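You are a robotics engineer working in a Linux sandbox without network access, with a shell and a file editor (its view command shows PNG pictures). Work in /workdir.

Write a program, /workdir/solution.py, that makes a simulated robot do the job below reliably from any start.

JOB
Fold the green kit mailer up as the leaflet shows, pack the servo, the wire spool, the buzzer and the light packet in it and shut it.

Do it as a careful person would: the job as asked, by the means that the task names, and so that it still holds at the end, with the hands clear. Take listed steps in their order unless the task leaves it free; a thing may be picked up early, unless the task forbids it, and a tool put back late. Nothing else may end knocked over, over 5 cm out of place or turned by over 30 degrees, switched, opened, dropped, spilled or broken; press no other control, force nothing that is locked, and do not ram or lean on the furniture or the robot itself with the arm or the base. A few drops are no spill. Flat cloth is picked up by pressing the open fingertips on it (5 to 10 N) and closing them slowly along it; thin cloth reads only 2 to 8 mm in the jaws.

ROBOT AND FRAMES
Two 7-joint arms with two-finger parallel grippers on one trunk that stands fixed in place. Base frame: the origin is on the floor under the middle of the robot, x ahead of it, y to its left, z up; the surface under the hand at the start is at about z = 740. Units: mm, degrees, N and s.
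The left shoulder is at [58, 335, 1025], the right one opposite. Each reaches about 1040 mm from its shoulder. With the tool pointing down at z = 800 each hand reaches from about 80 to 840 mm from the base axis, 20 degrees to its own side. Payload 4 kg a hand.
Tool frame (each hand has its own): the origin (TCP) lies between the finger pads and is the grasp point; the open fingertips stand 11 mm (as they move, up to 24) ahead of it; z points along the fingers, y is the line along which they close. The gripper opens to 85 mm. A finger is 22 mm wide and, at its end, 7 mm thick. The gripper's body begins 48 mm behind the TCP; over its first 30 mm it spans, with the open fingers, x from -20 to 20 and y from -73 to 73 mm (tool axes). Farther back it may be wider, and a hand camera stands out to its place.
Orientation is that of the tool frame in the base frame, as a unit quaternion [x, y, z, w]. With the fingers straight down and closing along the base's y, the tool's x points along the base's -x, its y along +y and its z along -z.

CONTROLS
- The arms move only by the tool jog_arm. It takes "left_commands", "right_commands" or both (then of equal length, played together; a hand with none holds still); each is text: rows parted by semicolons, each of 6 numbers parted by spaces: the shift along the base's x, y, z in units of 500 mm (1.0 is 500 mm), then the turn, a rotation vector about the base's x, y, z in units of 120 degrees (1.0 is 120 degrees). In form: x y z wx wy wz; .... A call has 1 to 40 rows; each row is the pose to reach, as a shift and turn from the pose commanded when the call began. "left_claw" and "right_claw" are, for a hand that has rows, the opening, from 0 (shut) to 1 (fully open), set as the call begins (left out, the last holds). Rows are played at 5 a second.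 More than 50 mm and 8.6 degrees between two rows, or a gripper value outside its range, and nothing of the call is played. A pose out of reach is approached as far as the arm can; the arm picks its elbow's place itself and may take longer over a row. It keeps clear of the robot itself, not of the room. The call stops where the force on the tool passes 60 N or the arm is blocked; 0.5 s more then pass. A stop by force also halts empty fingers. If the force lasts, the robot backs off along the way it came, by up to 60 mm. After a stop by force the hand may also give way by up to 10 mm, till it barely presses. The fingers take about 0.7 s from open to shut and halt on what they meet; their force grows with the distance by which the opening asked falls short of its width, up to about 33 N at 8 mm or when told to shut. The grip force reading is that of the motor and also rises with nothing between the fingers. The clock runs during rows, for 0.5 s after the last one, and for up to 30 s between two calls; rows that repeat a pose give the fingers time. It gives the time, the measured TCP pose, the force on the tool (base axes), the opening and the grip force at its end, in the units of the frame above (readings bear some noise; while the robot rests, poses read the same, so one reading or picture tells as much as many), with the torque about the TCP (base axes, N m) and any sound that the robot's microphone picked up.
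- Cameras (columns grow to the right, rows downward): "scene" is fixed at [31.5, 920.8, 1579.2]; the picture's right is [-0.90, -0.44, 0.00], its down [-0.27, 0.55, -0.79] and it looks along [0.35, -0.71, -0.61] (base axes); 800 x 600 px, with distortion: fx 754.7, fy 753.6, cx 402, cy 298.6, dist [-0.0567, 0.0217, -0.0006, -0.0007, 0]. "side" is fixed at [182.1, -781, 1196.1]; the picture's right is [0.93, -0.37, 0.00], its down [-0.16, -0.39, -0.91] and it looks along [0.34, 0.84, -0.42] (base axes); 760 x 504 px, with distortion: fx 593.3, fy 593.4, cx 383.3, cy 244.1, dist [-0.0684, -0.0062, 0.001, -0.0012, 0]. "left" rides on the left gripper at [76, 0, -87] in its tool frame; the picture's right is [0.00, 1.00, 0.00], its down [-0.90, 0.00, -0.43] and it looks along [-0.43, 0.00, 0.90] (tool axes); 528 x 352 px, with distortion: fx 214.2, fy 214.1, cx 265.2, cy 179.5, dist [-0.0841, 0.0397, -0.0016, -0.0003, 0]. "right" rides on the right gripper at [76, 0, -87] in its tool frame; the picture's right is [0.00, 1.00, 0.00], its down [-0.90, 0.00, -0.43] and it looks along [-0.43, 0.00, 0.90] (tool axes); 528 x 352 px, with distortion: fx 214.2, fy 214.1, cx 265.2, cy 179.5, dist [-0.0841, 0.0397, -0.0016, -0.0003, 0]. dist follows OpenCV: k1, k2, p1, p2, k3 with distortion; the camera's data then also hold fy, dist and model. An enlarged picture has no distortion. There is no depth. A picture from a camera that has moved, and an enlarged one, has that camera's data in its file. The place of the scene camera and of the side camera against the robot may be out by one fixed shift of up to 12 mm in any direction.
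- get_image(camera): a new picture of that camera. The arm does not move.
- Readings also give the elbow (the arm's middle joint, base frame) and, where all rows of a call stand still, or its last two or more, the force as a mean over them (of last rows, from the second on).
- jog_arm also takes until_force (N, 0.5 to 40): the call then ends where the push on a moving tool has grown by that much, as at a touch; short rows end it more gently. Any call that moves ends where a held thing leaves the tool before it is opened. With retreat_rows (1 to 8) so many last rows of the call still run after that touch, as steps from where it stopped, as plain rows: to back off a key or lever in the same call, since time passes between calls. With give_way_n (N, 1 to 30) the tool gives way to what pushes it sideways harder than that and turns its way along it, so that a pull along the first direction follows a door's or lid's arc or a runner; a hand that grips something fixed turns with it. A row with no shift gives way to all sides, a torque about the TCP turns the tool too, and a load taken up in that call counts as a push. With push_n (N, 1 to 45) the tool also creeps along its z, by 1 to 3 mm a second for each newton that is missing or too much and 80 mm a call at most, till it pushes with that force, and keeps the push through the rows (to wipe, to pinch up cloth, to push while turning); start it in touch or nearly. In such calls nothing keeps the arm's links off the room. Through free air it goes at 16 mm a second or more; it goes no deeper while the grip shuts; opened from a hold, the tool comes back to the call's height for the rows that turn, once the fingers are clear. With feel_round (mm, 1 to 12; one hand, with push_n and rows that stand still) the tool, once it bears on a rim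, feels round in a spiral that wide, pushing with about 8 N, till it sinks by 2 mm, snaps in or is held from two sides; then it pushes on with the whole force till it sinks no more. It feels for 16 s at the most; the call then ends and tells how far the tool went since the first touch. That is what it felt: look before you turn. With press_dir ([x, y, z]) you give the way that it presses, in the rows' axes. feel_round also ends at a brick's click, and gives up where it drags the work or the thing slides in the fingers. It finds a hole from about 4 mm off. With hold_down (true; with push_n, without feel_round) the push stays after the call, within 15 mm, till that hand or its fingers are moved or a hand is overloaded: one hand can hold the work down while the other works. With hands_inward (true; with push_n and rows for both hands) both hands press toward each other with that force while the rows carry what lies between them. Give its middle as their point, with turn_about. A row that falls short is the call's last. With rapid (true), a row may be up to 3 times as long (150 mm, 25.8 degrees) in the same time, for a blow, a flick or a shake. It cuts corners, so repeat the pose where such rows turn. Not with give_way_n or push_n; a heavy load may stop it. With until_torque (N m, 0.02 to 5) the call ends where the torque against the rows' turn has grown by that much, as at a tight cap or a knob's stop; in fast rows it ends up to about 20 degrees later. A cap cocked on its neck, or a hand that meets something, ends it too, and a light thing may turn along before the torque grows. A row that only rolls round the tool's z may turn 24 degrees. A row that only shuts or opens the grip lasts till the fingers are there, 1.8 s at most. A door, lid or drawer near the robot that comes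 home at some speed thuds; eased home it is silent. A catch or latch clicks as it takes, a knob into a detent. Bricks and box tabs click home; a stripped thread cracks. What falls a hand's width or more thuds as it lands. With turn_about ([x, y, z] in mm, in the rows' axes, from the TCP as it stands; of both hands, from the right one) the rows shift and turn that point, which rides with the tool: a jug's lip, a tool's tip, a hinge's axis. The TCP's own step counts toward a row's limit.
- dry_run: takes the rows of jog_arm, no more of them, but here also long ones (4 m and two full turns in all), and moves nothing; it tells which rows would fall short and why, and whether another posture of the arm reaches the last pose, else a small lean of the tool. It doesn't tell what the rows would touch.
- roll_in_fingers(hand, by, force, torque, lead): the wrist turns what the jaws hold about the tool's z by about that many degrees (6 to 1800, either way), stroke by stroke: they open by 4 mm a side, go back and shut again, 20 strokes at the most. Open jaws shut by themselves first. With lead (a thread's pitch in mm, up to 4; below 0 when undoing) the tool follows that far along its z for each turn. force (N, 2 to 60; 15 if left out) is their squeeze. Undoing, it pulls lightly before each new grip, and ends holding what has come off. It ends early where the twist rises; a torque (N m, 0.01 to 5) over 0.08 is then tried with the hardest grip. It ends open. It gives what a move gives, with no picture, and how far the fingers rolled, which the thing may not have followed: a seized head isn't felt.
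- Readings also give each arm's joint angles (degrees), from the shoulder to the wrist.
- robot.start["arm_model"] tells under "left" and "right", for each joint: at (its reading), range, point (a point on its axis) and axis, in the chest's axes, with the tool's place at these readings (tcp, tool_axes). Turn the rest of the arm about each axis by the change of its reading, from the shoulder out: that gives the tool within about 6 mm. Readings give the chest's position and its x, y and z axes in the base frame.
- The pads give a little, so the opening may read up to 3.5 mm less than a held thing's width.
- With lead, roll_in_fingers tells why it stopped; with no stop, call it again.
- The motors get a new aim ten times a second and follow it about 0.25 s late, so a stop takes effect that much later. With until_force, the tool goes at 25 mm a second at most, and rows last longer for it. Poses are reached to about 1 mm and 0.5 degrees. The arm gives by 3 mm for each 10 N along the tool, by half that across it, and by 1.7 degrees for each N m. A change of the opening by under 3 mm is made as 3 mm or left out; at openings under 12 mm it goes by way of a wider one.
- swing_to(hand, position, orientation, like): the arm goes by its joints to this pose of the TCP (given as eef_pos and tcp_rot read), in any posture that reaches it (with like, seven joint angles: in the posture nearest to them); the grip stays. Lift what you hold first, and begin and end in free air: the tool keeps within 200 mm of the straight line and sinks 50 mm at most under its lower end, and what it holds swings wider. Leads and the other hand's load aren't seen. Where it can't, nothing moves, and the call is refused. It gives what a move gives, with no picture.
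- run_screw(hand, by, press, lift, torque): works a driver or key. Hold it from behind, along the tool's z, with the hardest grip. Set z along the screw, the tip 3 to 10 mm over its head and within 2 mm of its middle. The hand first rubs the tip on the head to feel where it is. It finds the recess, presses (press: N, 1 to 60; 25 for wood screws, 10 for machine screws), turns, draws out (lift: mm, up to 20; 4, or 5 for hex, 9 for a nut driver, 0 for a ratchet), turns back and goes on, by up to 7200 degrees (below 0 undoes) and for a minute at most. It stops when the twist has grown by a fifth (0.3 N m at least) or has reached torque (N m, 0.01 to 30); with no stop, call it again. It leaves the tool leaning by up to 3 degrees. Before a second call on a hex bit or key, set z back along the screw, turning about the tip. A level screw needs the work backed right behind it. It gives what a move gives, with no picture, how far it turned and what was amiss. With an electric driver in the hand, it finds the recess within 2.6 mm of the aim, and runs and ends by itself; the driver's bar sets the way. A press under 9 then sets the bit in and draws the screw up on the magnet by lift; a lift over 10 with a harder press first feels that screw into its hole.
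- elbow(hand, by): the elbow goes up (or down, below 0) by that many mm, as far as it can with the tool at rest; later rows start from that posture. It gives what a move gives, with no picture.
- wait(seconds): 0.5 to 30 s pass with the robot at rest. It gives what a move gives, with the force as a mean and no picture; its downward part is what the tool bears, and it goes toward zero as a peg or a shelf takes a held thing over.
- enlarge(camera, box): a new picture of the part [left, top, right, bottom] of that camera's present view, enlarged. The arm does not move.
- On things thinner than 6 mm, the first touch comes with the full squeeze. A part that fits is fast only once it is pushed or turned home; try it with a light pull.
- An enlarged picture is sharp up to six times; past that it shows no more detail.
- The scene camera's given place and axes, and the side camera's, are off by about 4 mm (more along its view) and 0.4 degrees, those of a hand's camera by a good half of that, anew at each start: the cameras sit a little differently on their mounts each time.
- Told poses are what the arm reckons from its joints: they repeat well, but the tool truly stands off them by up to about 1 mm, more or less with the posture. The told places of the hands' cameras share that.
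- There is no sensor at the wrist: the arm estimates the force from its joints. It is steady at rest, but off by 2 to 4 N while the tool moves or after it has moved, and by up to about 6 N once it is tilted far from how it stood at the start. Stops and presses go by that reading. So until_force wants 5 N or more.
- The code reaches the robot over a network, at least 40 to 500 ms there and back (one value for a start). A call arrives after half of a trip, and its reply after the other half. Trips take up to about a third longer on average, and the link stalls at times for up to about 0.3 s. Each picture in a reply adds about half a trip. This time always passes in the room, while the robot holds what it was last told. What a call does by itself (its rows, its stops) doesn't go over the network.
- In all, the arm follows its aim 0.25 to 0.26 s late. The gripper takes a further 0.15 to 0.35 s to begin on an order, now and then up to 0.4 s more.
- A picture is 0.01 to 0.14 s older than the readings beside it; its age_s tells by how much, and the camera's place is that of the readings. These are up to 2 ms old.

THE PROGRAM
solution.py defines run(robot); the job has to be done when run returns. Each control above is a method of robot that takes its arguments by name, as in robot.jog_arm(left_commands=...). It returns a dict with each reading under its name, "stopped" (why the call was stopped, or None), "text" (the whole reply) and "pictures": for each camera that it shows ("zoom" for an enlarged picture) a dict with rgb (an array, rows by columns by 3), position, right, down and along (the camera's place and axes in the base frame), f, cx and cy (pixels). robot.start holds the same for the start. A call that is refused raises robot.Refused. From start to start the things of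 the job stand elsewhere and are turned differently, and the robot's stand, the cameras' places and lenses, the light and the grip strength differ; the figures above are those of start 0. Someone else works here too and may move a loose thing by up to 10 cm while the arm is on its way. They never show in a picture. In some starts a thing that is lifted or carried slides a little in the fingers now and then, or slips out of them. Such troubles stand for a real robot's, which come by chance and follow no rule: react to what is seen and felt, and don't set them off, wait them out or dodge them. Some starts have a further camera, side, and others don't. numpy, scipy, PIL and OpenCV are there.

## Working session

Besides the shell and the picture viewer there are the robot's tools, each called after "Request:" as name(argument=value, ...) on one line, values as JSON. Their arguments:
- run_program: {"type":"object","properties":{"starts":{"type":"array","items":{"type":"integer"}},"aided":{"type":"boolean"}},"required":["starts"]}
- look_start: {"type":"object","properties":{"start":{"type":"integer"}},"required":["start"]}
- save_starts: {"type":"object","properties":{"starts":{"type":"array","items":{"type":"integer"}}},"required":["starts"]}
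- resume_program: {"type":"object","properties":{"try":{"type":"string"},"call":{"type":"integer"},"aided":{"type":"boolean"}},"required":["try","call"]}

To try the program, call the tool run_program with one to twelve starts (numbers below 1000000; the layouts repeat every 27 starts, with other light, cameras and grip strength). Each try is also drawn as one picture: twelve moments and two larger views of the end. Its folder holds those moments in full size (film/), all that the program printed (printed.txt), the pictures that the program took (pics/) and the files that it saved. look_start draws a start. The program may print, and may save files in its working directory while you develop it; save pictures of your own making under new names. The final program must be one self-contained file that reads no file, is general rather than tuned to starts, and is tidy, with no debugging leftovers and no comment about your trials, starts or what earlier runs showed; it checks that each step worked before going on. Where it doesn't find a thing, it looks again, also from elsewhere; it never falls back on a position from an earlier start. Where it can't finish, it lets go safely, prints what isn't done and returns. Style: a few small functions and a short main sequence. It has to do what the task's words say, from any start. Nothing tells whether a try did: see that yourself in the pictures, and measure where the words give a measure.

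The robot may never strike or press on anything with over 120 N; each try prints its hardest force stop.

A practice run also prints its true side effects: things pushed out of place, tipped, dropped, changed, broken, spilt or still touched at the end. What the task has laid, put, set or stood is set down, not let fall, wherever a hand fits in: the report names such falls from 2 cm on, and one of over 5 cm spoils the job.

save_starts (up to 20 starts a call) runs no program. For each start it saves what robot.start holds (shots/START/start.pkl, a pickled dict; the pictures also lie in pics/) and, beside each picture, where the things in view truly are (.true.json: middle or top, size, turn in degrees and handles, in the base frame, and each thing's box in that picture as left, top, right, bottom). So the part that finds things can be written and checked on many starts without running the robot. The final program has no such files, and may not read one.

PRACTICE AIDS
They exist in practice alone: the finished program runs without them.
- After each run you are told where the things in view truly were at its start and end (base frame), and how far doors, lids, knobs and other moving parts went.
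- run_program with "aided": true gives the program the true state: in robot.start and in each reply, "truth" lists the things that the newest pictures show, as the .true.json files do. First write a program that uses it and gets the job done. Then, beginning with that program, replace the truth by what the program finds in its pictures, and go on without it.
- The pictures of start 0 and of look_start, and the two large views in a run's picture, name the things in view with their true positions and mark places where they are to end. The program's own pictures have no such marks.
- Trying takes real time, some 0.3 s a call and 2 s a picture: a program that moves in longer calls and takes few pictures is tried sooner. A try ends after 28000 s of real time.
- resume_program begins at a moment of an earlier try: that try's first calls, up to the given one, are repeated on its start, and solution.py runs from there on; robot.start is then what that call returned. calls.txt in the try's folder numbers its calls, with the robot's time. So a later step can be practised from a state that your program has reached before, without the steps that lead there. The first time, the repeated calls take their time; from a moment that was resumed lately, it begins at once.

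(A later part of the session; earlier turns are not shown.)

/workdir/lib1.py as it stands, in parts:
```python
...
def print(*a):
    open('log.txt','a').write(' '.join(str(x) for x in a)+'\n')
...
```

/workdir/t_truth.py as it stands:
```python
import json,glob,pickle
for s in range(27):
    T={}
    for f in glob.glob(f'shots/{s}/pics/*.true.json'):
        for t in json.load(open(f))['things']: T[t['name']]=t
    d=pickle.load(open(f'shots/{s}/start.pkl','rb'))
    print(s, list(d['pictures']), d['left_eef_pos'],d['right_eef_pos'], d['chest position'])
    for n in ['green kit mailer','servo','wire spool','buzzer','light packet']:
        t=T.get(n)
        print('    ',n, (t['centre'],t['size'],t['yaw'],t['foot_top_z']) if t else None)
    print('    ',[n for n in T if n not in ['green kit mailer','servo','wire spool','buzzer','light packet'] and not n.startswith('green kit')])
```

```bash
cd /workdir; ls; cat lib1.py; cat steps.py; cat last.sh; cat mont.py; cat ortho.py
```

```text
last.sh
lib0.py
lib1.py
mont.py
ortho.py
pics
runs
shots
solution.py
start0
steps.py
t_truth.py
import numpy as np, cv2, pickle, json
from scipy.spatial.transform import Rotation as Rot
DOWN=Rot.from_quat([0,1,0,0])
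np.set_printoptions(suppress=True)
HANDS=('left','right')
def print(*a):
    open('log.txt','a').write(' '.join(str(x) for x in a)+'\n')
def rx(a): return Rot.from_euler('x',a,degrees=True)
def ry(a): return Rot.from_euler('y',a,degrees=True)
def rz(a): return Rot.from_euler('z',a,degrees=True)
def sv(n,p):
    cv2.imwrite(n+'.png',p['rgb'][:,:,::-1]); pickle.dump(p,open(n+'.pkl','wb'))
def project(p,P):
    d=np.asarray(P,float)-np.array(p['position']); z=d@np.array(p['along']); x=d@np.array(p['right'])/z; y=d@np.array(p['down'])/z
    if p.get('dist') is not None:
        k1,k2,p1,p2,k3=p['dist']; r2=x*x+y*y; g=1+k1*r2+k2*r2**2+k3*r2**3
        x,y=x*g+2*p1*x*y+p2*(r2+2*x*x), y*g+p1*(r2+2*y*y)+2*p2*x*y
    return np.stack([p['f']*x+p['cx'],p.get('fy',p['f'])*y+p['cy']],-1)
class B:
    """poses are of the closed fingertip (24 mm ahead of the TCP), in the box frame"""
    def __init__(s,robot,c=None,yaw=0):
        s.r=robot; s.last=robot.start; s.cmd={}
        for h in HANDS: s.sync(h)
        s.frame(c,yaw); s.cams=dict(robot.start.get('pictures',{})); s.n=0
    def frame(s,c,yaw): s.c=np.array([c[0],c[1],740.]); s.F=rz(yaw)
    def sync(s,h): s.cmd[h]=(np.array(s.last[h+'_eef_pos'],float),Rot.from_quat(s.last[h+'_tcp_rot']))
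    def tip(s,h,cmd=False):
        p,R=s.cmd[h] if cmd else (np.array(s.last[h+'_eef_pos'],float),Rot.from_quat(s.last[h+'_tcp_rot']))
        return s.F.inv().apply(p+R.apply([0,0,24])-s.c)
    def rot(s,h): return s.F.inv()*s.cmd[h][1]*DOWN.inv()
    def force(s,h): return s.F.inv().apply(s.last.get(h+'_mean force',s.last[h+'_force']))
    def plan(s,h,way,step,turn=7):
        p,R=s.tip(h,True),s.rot(h); out=[]
        for w in way:
            q,Q=w if isinstance(w,tuple) and len(w)==2 else (w,R)
            q=np.array(q,float); dw=(Q*R.inv()).as_rotvec()
            n=max(1,int(np.ceil(max(np.linalg.norm(q-p)/step,np.degrees(np.linalg.norm(dw))/turn)-1e-6)))
            for k in range(1,n+1): out.append((p+(q-p)*k/n,Rot.from_rotvec(dw*k/n)*R))
            p,R=q,Q
        res=[]
        for q,Q in out:
            W=s.F*Q*DOWN; res.append((s.F.apply(q)+s.c-W.apply([0,0,24]),W))
        return res
    def go(s,left=None,right=None,step=35,lc=None,rc=None,quiet=False,**kw):
        P={h:s.plan(h,w,step) for h,w in (('left',left),('right',right)) if w is not None}
        n=max(len(v) for v in P.values())
        for v in P.values(): v+= [v[-1]]*(n-len(v))
        for i in range(0,n,20 if n>40 else 40):
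            j=i+(20 if n>40 else 40); a={}
            for h,v in P.items():
                p0,R0=s.cmd[h]
                a[h+'_commands']=';'.join(' '.join('%.5f'%x for x in np.r_[(p-p0)/500,np.degrees((R*R0.inv()).as_rotvec())/120]) for p,R in v[i:j])
                c=lc if h=='left' else rc
                if c is not None: a[h+'_claw']=c
            s.last=s.r.jog_arm(**a,**kw)
            for h,v in P.items():
                s.cmd[h]=v[i:j][-1]
                if s.last['stopped'] or kw.get('push_n') or (np.linalg.norm(s.cmd[h][0]-s.last[h+'_eef_pos'])>3 and np.linalg.norm(s.last[h+'_force'])<3.5 and s.free(h)): print('   SYNC',h,np.round(s.cmd[h][0]-s.last[h+'_eef_pos'],1)); s.sync(h)
            if s.last['stopped']: break
        if not quiet: s.show(P)
        return s.last
    def show(s,hs=HANDS):
        extra=[l for l in s.last['text'].split('\n') if not l.startswith(('left_','right_','chest','time_s')) and 'joints allow' not in l and 'stops so far' not in l]
        print('%.1f'%s.last['time_s'],*['%s %s F%s j%s'%(h[0],np.round(s.tip(h),1),np.round(s.force(h),1),np.round(s.last[h+'_joint angles']).astype(int)) for h in hs],*[e[:150] for e in extra])
    def wait(s,t=0.5): s.last=s.r.wait(seconds=t); s.show()
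    def snap(s,name=None,cam='side',at=(40,0,40),half=230):
        p=s.cams.get(cam)
        if cam in HANDS or p is None:
            r=s.r.get_image(camera=cam); pic=r['pictures'][cam]
            s.cams[cam]=pic
        if cam not in HANDS:
            p=s.cams[cam]; P=s.F.apply(at)+s.c; u,v=project(p,P); w=half*p['f']/np.linalg.norm(P-p['position']); H,W=p['rgb'].shape[:2]
            r=s.r.enlarge(camera=cam,box=[int(max(0,u-w)),int(max(0,v-w*H/W)),int(min(W,u+w)),int(min(H,v+w*H/W))]); pic=r['pictures']['zoom']
        s.n+=1; sv('s%02d_%s'%(s.n,name or ''),pic); s.truth(r,name)
    def truth(s,r=None,name=''):
        T=(r or s.last).get('truth') or []
        o=[]; s.ang=getattr(s,'ang',{})
        for t in T:
            if 'now' in t and t['name'].startswith('green'): s.ang[''.join(w[0] for w in t['name'].split()[3:]).upper()]=t['now']
            if t['name']=='green kit mailer': s.box=t
            n=t['name']
            if n=='green kit mailer': o.insert(0,'box %s yaw %s tilt %s'%(t['centre'],t['yaw']+90,t['tilt']))
            elif n.startswith('green') and abs(t.get('now',0))>0.5: o.append('%s %.0f'%(''.join(w[0] for w in n.split()[3:]).upper(),t['now']))
        print('   T',name,'; '.join(o))
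    def reframe(s): s.frame(s.box['centre'],s.box['yaw']+90)
    def free(s,h): return s.tip(h)[2]>90
    def mv(s,h,way,claw=None,**kw): return s.go(**{h:way,('lc' if h=='left' else 'rc'):claw},**kw)
I=Rot.identity()
def V(*a): return np.array(a,float)
def hold(b,h,u,v,R,depth=11,bias=(0,0),top=110):
    P=V(u,v,2.7+abs(R.apply([11,0,0])[2])+abs(R.apply([0,5,0])[2]))
    a=R.apply([0,0,1]); 
    b.mv(h,[(P+a*top/a[2],R),P+a*12],claw=0,quiet=True)
    d=V(bias[0],bias[1],-depth)-V(a[0],a[1],0)*depth*0.55
    b.mv(h,[P+a*2,P+d*0.5,P+d,P+d])
def lift_off(b,h,z=130):
    p=b.tip(h); a=b.rot(h).apply([0,0,1]); b.mv(h,[p+a*8,p+a*(z-p[2])/a[2]],quiet=True)
def edge_lift(b,h,hinge,out,r,R,c,top,pre,claw):
    """hinge: point on crease (z=0); out: unit vector to the free edge; c: contact point in tool offset"""
    hinge=V(*hinge); out=V(*out); c=R.apply(c); Z=V(0,0,1)
    e=hinge+out*r-c
    p=b.tip(h,True)
    b.mv(h,[(V(*(e+out*5)[:2],p[2]),R),e+out*5+Z*15],claw=claw,quiet=True)
    b.mv(h,[e+out*5+Z*z for z in (4,-2,-2)],quiet=True)
    z0=max(b.tip(h)[2]-e[2],-1.5)-0.7; print('   table',round(z0+0.7,1),np.round(b.force(h),1))
    b.mv(h,[e+out*4+Z*z0,e-out*pre+Z*z0,e-out*pre+Z*z0],step=3)
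    arc=[hinge-c+(out*np.cos(a)+Z*np.sin(a))*(r-pre)+Z*z0 for a in np.radians(np.linspace(0,top,8)[1:])]
    b.mv(h,arc); b.truth(name='lifted')
    a=np.radians(top*0.3)
    b.mv(h,arc[-2:2:-1]+[hinge-c+(out*np.cos(a)+Z*np.sin(a))*(r+8)],quiet=True); b.truth(name='rest')
def front(b):
    v=-32
    b.go(right=[((-140,v,120),I)],rc=0,quiet=True)
    hold(b,'left',18,v,ry(22),bias=(-2,0))
    edge_lift(b,'right',(-56.5,v,0),(-1,0,0),63,I,[11,0,0],30,7,0)
    def at(th,r,R):
        a=np.radians(th); return (V(-56.5-r*np.cos(a)-1.5*np.sin(a),v,1.5+r*np.sin(a)-1.5*np.cos(a))-R.apply([11,0,0]),R)
    R=ry(-15)
    way=[(V(-138,v,4),R),V(-128,v,0)+[0,0,4]]+[at(t,r,R) for t,r in ((8,60),(16,59),(25,57),(35,55),(45,53),(55,52),(65,51),(75,50),(85,50),(95,50),(105,50),(115,50),(125,50),(133,50),(139,50),(139,50))]
    b.go(right=way); b.truth(name='over'); b.wait(8)
    b.go(right=[at(t,50,R) for t in (120,100,80,60)]+[V(-125,v,120)],quiet=True); b.truth(name='front done')
    lift_off(b,'left')
def back(b):
    v=-30
    b.go(right=[(V(-100,-200,150),I),V(300,-200,150),V(300,v,100)],quiet=True)
    hold(b,'left',-5,v,I,bias=(2,0))
    b.snap('b0',at=(150,0,40))
    edge_lift(b,'right',(56.5,v,0),(1,0,0),228.5,I,[-11,0,0],32,6,0)
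    b.snap('b1',at=(150,0,40))
def run(robot):
    b=B(robot,(407,42),-1)
    b.snap('s',at=(-60,0,30),half=200)
    front(b); b.snap('front'); b.reframe()
    back(b)
d=$(ls -d /workdir/runs/* | sort -V | tail -1); echo $d; cut -c1-${1:-200} $d/log.txt; date
import sys,glob,cv2,numpy as np,os,re
# usage: mont.py [run-number|-] cols width pattern...
runs=sorted(glob.glob('/workdir/runs/*'),key=lambda d:int(os.path.basename(d).split('_')[0]))
d=runs[-1] if sys.argv[1]=='-' else [r for r in runs if int(os.path.basename(r).split('_')[0])==int(sys.argv[1])][0]
cols=int(sys.argv[2]); w=int(sys.argv[3]); fs=[]
for p in sys.argv[4:]: fs+=sorted(glob.glob(d+'/'+p+'.png'))
ims=[]
for f in fs:
    im=cv2.resize(cv2.imread(f),(w,w*2//3),interpolation=cv2.INTER_AREA); cv2.putText(im,os.path.basename(f)[:-4],(4,14),0,0.5,(255,0,255),1); ims.append(im)
while len(ims)%cols: ims.append(ims[0]*0)
cv2.imwrite('/workdir/pics/m.png',np.vstack([np.hstack(ims[i:i+cols]) for i in range(0,len(ims),cols)])); print(d,len(fs))
import numpy as np, cv2, pickle
def project(p,P):
    d=P-np.array(p['position']); z=d@np.array(p['along']); x=d@np.array(p['right'])/z; y=d@np.array(p['down'])/z
    if p.get('dist') is not None:
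        k1,k2,p1,p2,k3=p['dist']; r2=x*x+y*y; g=1+k1*r2+k2*r2**2+k3*r2**3
        x,y=x*g+2*p1*x*y+p2*(r2+2*x*x), y*g+p1*(r2+2*y*y)+2*p2*x*y
    u=p['f']*x+p['cx']; v=p.get('fy',p['f'])*y+p['cy']
    u=np.where(z>1,u,-1e4)
    return np.stack([u,v],-1)
def ortho(p,c,yaw,xr,yr,z,s):
    # image: rows = -x (far at top), cols = -y (left at left)
    xs=np.arange(xr[1],xr[0],-1/s); ys=np.arange(yr[1],yr[0],-1/s)
    X,Y=np.meshgrid(xs,ys,indexing='ij'); a=np.radians(yaw)
    P=np.stack([c[0]+X*np.cos(a)-Y*np.sin(a),c[1]+X*np.sin(a)+Y*np.cos(a),X*0+z],-1)
    uv=project(p,P).astype(np.float32)
    return cv2.remap(p['rgb'],uv[...,0],uv[...,1],cv2.INTER_CUBIC)
def grid(im,xr,yr,s,step=20):
    im=im.copy()
    for x in range(int(np.ceil(xr[0]/step))*step,xr[1],step):
        r=int(round((xr[1]-x)*s)); im[r:r+1,::6]=(255,0,255); cv2.putText(im,str(x),(2,r-2),0,0.35,(255,0,0),1)
    for y in range(int(np.ceil(yr[0]/step))*step,yr[1],step):
        c=int(round((yr[1]-y)*s)); im[::6,c:c+1]=(255,0,255); cv2.putText(im,str(y),(c+1,10),0,0.35,(255,0,0),1)
    return im
```

View /workdir/start0/pics/000_scene.png

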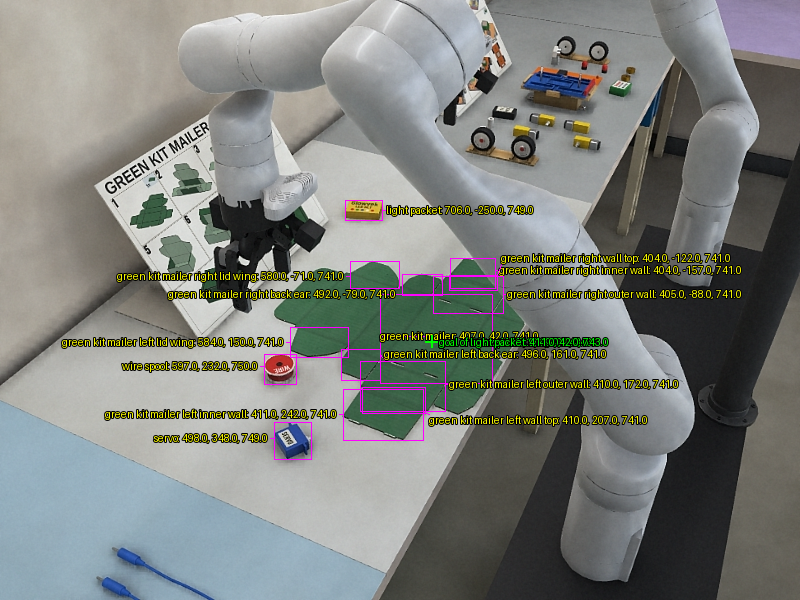

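```bash
cd /workdir; ls pics runs; ls runs/001* runs/002* runs/015*; python3 t_truth.py | head -60
```

```text
pics:
m.png
o.png

runs:
003_start0
004_start0
005_start0
006_start0
007_start0
008_start0
009_start0
010_start0
011_start0
012_start0
013_start0
014_start0
015_start0
runs/015_start0:
calls.txt
film
film.png
log.txt
pics
printed.txt
s01_s.pkl
s01_s.png
s02_front.pkl
s02_front.png
s03_b0.pkl
s03_b0.png
s04_b1.pkl
s04_b1.png
solution.py
0 ['scene', 'right', 'left', 'side'] [551.6, 298.5, 980.1] [511.4, -183.8, 1001.3] [0.1, 0.0, 1024.7]
     green kit mailer ([407.0, 42.0, 741.0], [196.0, 113.0, 3.0], -91.0, [740.0, 743.0])
     servo ([498.0, 348.0, 749.0], [54.0, 43.0, 19.0], 148.0, [740.0, 759.0])
     wire spool ([597.0, 232.0, 750.0], [48.0, 48.0, 20.0], 51.0, [740.0, 760.0])
     buzzer ([467.0, -369.0, 748.0], [42.0, 42.0, 17.0], 72.0, [740.0, 757.0])
     light packet ([706.0, -250.0, 749.0], [70.0, 45.0, 18.0], -162.0, [740.0, 758.0])
     []
1 ['scene', 'right', 'left', 'side'] [530.9, 116.1, 1009.8] [498.8, -335.4, 983.2] [0.1, -0.1, 1025.0]
     green kit mailer ([321.0, -24.0, 741.0], [196.0, 113.0, 3.0], -64.0, [740.0, 743.0])
     servo ([312.0, 317.0, 749.0], [54.0, 43.0, 19.0], 172.0, [740.0, 759.0])
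     wire spool ([492.0, 276.0, 750.0], [48.0, 48.0, 20.0], -35.0, [740.0, 760.0])
     buzzer ([459.0, -379.0, 748.0], [42.0, 42.0, 17.0], -138.0, [740.0, 757.0])
     light packet ([334.0, -411.0, 749.0], [70.0, 45.0, 18.0], 178.0, [740.0, 758.0])
     ['leaflet']
2 ['scene', 'right', 'left', 'side'] [465.7, 279.5, 1042.2] [510.7, -184.2, 1049.9] [-0.1, 0.0, 1024.6]
     green kit mailer ([413.0, 53.0, 741.0], [196.0, 113.0, 3.0], -94.0, [740.0, 743.0])
     servo ([568.0, 396.0, 749.0], [54.0, 43.0, 19.0], -136.0, [740.0, 759.0])
     wire spool ([555.0, 276.0, 750.0], [48.0, 48.0, 20.0], 125.0, [740.0, 760.0])
     buzzer ([602.0, -167.0, 748.0], [42.0, 42.0, 17.0], 133.0, [740.0, 757.0])
     light packet ([415.0, -247.0, 749.0], [70.0, 45.0, 18.0], -45.0, [740.0, 758.0])
     []
3 ['scene', 'right', 'left', 'side'] [445.3, 112.0, 1049.7] [501.1, -376.9, 1015.7] [0.0, 0.1, 1025.0]
     green kit mailer ([353.0, -69.0, 741.0], [196.0, 113.0, 3.0], -78.0, [740.0, 743.0])
     servo ([443.0, 199.0, 749.0], [54.0, 43.0, 19.0], 46.0, [740.0, 759.0])
     wire spool ([573.0, 167.0, 750.0], [48.0, 48.0, 20.0], -162.0, [740.0, 760.0])
     buzzer ([468.0, -345.0, 748.0], [42.0, 42.0, 17.0], -88.0, [740.0, 757.0])
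     light packet ([287.0, -415.0, 749.0], [70.0, 45.0, 18.0], 111.0, [740.0, 758.0])
     []
4 ['scene', 'right', 'left', 'side'] [484.2, 245.5, 1074.3] [426.9, -170.0, 1062.5] [-0.0, -0.1, 1024.6]
     green kit mailer ([327.0, 8.0, 741.0], [196.0, 113.0, 3.0], -84.0, [740.0, 743.0])
     servo ([617.0, 330.0, 749.0], [54.0, 43.0, 19.0], -37.0, [740.0, 759.0])
     wire spool ([484.0, 236.0, 750.0], [48.0, 48.0, 20.0], -162.0, [740.0, 760.0])
     buzzer ([580.0, -191.0, 748.0], [42.0, 42.0, 17.0], -55.0, [740.0, 757.0])
     light packet ([456.0, -225.0, 749.0], [70.0, 45.0, 18.0], 168.0, [740.0, 758.0])
     []
5 ['scene', 'right', 'left', 'side'] [494.5, 386.3, 1026.1] [521.5, -152.7, 980.6] [0.1, 0.0, 1024.6]
     green kit mailer ([406.0, 92.0, 741.0], [196.0, 113.0, 3.0], -73.0, [740.0, 743.0])
     servo ([579.0, 380.0, 749.0], [54.0, 43.0, 19.0], -178.0, [740.0, 759.0])
     wire spool ([644.0, 305.0, 750.0], [48.0, 48.0, 20.0], 148.0, [740.0, 760.0])
     buzzer ([618.0, -76.0, 748.0], [42.0, 42.0, 17.0], 148.0, [740.0, 757.0])
     light packet ([495.0, -228.0, 749.0], [70.0, 45.0, 18.0], -58.0, [740.0, 758.0])
     []
6 ['scene', 'right', 'left', 'side'] [560.5, 315.6, 982.4] [530.5, -238.7, 1006.8] [-0.1, 0.1, 1024.6]
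     green kit mailer ([449.0, 9.0, 741.0], [196.0, 113.0, 3.0], -116.0, [740.0, 743.0])
     servo ([594.0, 271.0, 749.0], [54.0, 43.0, 19.0], -177.0, [740.0, 759.0])
     wire spool ([617.0, 391.0, 750.0], [48.0, 48.0, 20.0], 46.0, [740.0, 760.0])
     buzzer ([610.0, -266.0, 748.0], [42.0, 42.0, 17.0], 90.0, [740.0, 757.0])
     light packet ([374.0, -277.0, 749.0], [70.0, 45.0, 18.0], -44.0, [740.0, 758.0])
     []
7 ['scene', 'right', 'left', 'side'] [560.7, 387.3, 1001.7] [518.1, -164.9, 1007.1] [0.1, -0.0, 1025.0]
     green kit mailer ([362.0, 75.0, 741.0], [196.0, 113.0, 3.0], -94.0, [740.0, 743.0])
     servo ([482.0, 383.0, 749.0], [54.0, 43.0, 19.0], -99.0, [740.0, 759.0])
     wire spool ([525.0, 263.0, 750.0], [48.0, 48.0, 20.0], 125.0, [740.0, 760.0])
     buzzer ([394.0, -276.0, 748.0], [42.0, 42.0, 17.0], -99.0, [740.0, 757.0])
     light packet ([525.0, -252.0, 749.0], [70.0, 45.0, 18.0], 5.0, [740.0, 758.0])
     []
8 ['scene', 'right', 'left', 'side'] [501.4, 209.8, 977.7] [494.2, -226.9, 1043.0] [0.1, 0.3, 1024.8]
     green kit mailer ([405.0, -1.0, 741.0], [196.0, 113.0, 3.0], -67.0, [740.0, 743.0])
     servo ([439.0, 254.0, 749.0], [54.0, 43.0, 19.0], -139.0, [740.0, 759.0])
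     wire spool ([591.0, 285.0, 750.0], [48.0, 48.0, 20.0], -120.0, [740.0, 760.0])ls: cannot access 'runs/001*': No such file or directory
ls: cannot access 'runs/002*': No such file or directory
```

```bash
cd /workdir; python3 - <<'E'
import json,glob
t=json.load(open(glob.glob('shots/0/pics/*scene.true.json')[0]))
for x in (t if isinstance(t,list) else t.get('truth',t)): print(json.dumps(x)[:420])
E
ls runs/00[3-5]*; ls runs/003*/pics
```

```text
"time_s"
"things"
runs/003_start0:
blank.pkl
blank.png
calls.txt
film
film.png
leaf.pkl
leaf.png
leaf_a.pkl
leaf_a.png
leaf_b.pkl
leaf_b.png
leaf_c.pkl
leaf_c.png
pics
printed.txt
solution.py

runs/004_start0:
calls.txt
film
film.png
lf.pkl
lf.png
lfz.pkl
lfz.png
pics
printed.txt
q0.pkl
q0.png
q1.pkl
q1.png
q2.pkl
q2.png
q3.pkl
q3.png
side2.pkl
side2.png
side2z.pkl
side2z.png
solution.py
top.pkl
top.png
top2.pkl
top2.png
topz.pkl
topz.png

runs/005_start0:
calls.txt
film
film.png
pics
printed.txt
s01_pre.pkl
s01_pre.png
s02_touch.pkl
s02_touch.png
s03_lift.pkl
s03_lift.png
solution.py
000_left.json
000_left.png
000_right.json
000_right.png
000_scene.json
000_scene.png
000_side.json
000_side.png
001_zoom.json
001_zoom.png
002_zoom.json
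002_zoom.png
003_zoom.json
003_zoom.png
004_zoom.json
004_zoom.png
005_zoom.json
005_zoom.png
```

View /workdir/runs/004_start0/lfz.png

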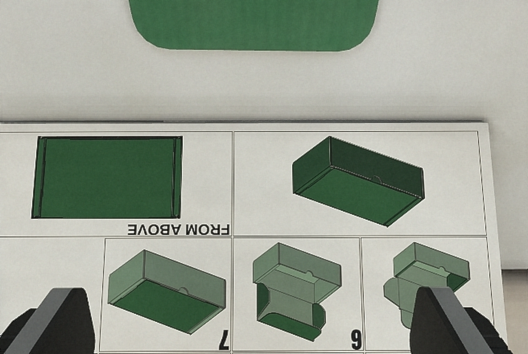

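```bash
cd /workdir; python3 - <<'E'
import json,glob
t=json.load(open(glob.glob('shots/0/pics/*scene.true.json')[0]))
for x in t['things']: print(json.dumps(x)[:600])
E
```

```text
{"name": "green kit mailer", "centre": [407.0, 42.0, 741.0], "size": [196.0, 113.0, 3.0], "yaw": -91.0, "tilt": 0, "foot_top_z": [740.0, 743.0], "box": [380, 294, 492, 383]}
{"name": "servo", "centre": [498.0, 348.0, 749.0], "size": [54.0, 43.0, 19.0], "yaw": 148.0, "tilt": 0, "foot_top_z": [740.0, 759.0], "box": [274, 422, 311, 459]}
{"name": "green kit mailer inside", "top": [411.0, 42.0, 743.0], "size": [152.0, 86.0], "yaw": -91.0}
{"name": "wire spool", "centre": [597.0, 232.0, 750.0], "size": [48.0, 48.0, 20.0], "yaw": 51.0, "tilt": 0, "foot_top_z": [740.0, 760.0], "box": [264, 354, 296, 384]}
{"name": "buzzer", "centre": [467.0, -369.0, 748.0], "size": [42.0, 42.0, 17.0], "yaw": 72.0, "tilt": 0, "foot_top_z": [740.0, 757.0]}
{"name": "light packet", "centre": [706.0, -250.0, 749.0], "size": [70.0, 45.0, 18.0], "yaw": -162.0, "tilt": 0, "foot_top_z": [740.0, 758.0], "box": [345, 200, 382, 220]}
{"name": "green kit mailer right back ear", "centre": [492.0, -79.0, 741.0], "handles": [[488.0, -98.0, 741.0]], "moves": "turns", "axis": [-1.0, 0.02, 0.0], "pivot": [494.0, -54.0, 741.0], "now": 0.0, "shut_open": [90.0, 0.0], "box": [402, 274, 442, 295]}
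{"name": "green kit mailer left back ear", "centre": [496.0, 161.0, 741.0], "handles": [[492.0, 180.0, 741.0]], "moves": "turns", "axis": [1.0, -0.02, 0.0], "pivot": [498.0, 136.0, 741.0], "now": 0.0, "shut_open": [90.0, 0.0], "box": [341, 349, 380, 380]}
{"name": "green kit mailer left inner wall", "centre": [411.0, 242.0, 741.0], "handles": [[411.0, 265.0, 741.0]], "moves": "turns", "axis": [1.0, -0.02, 0.0], "pivot": [410.0, 211.0, 741.0], "now": 0.0, "shut_open": [90.0, 0.0], "box": [343, 389, 423, 440]}
{"name": "green kit mailer right inner wall", "centre": [404.0, -157.0, 741.0], "handles": [[404.0, -180.0, 741.0]], "moves": "turns", "axis": [-1.0, 0.02, 0.0], "pivot": [404.0, -126.0, 741.0], "now": 0.0, "shut_open": [90.0, 0.0], "box": [450, 258, 495, 288]}
{"name": "green kit mailer left lid wing", "centre": [584.0, 150.0, 741.0], "handles": [[596.0, 172.0, 741.0]], "moves": "turns", "axis": [1.0, -0.02, 0.0], "pivot": [582.0, 127.0, 741.0], "now": 0.0, "shut_open": [90.0, 0.0], "box": [290, 327, 348, 357]}
{"name": "green kit mailer right wall top", "centre": [404.0, -122.0, 741.0], "moves": "turns", "axis": [-1.0, 0.02, 0.0], "pivot": [405.0, -119.0, 741.0], "now": 0.0, "shut_open": [90.0, 0.0], "box": [449, 275, 497, 290]}
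{"name": "green kit mailer right lid wing", "centre": [580.0, -71.0, 741.0], "handles": [[591.0, -94.0, 741.0]], "moves": "turns", "axis": [-1.0, 0.02, 0.0], "pivot": [579.0, -47.0, 741.0], "now": 0.0, "shut_open": [90.0, 0.0], "box": [350, 261, 399, 288]}
{"name": "green kit mailer left wall top", "centre": [410.0, 207.0, 741.0], "moves": "turns", "axis": [1.0, -0.02, 0.0], "pivot": [410.0, 204.0, 741.0], "now": 0.0, "shut_open": [90.0, 0.0], "box": [362, 387, 425, 413]}
{"name": "green kit mailer right outer wall", "centre": [405.0, -88.0, 741.0], "moves": "turns", "axis": [-1.0, 0.02, 0.0], "pivot": [406.0, -56.0, 741.0], "now": -0.0, "shut_open": [90.0, 0.0], "box": [433, 276, 503, 313]}
{"name": "green kit mailer left outer wall", "centre": [410.0, 172.0, 741.0], "moves": "turns", "axis": [1.0, -0.02, 0.0], "pivot": [409.0, 141.0, 741.0], "now": -0.0, "shut_open": [90.0, 0.0], "box": [360, 361, 445, 411]}
```

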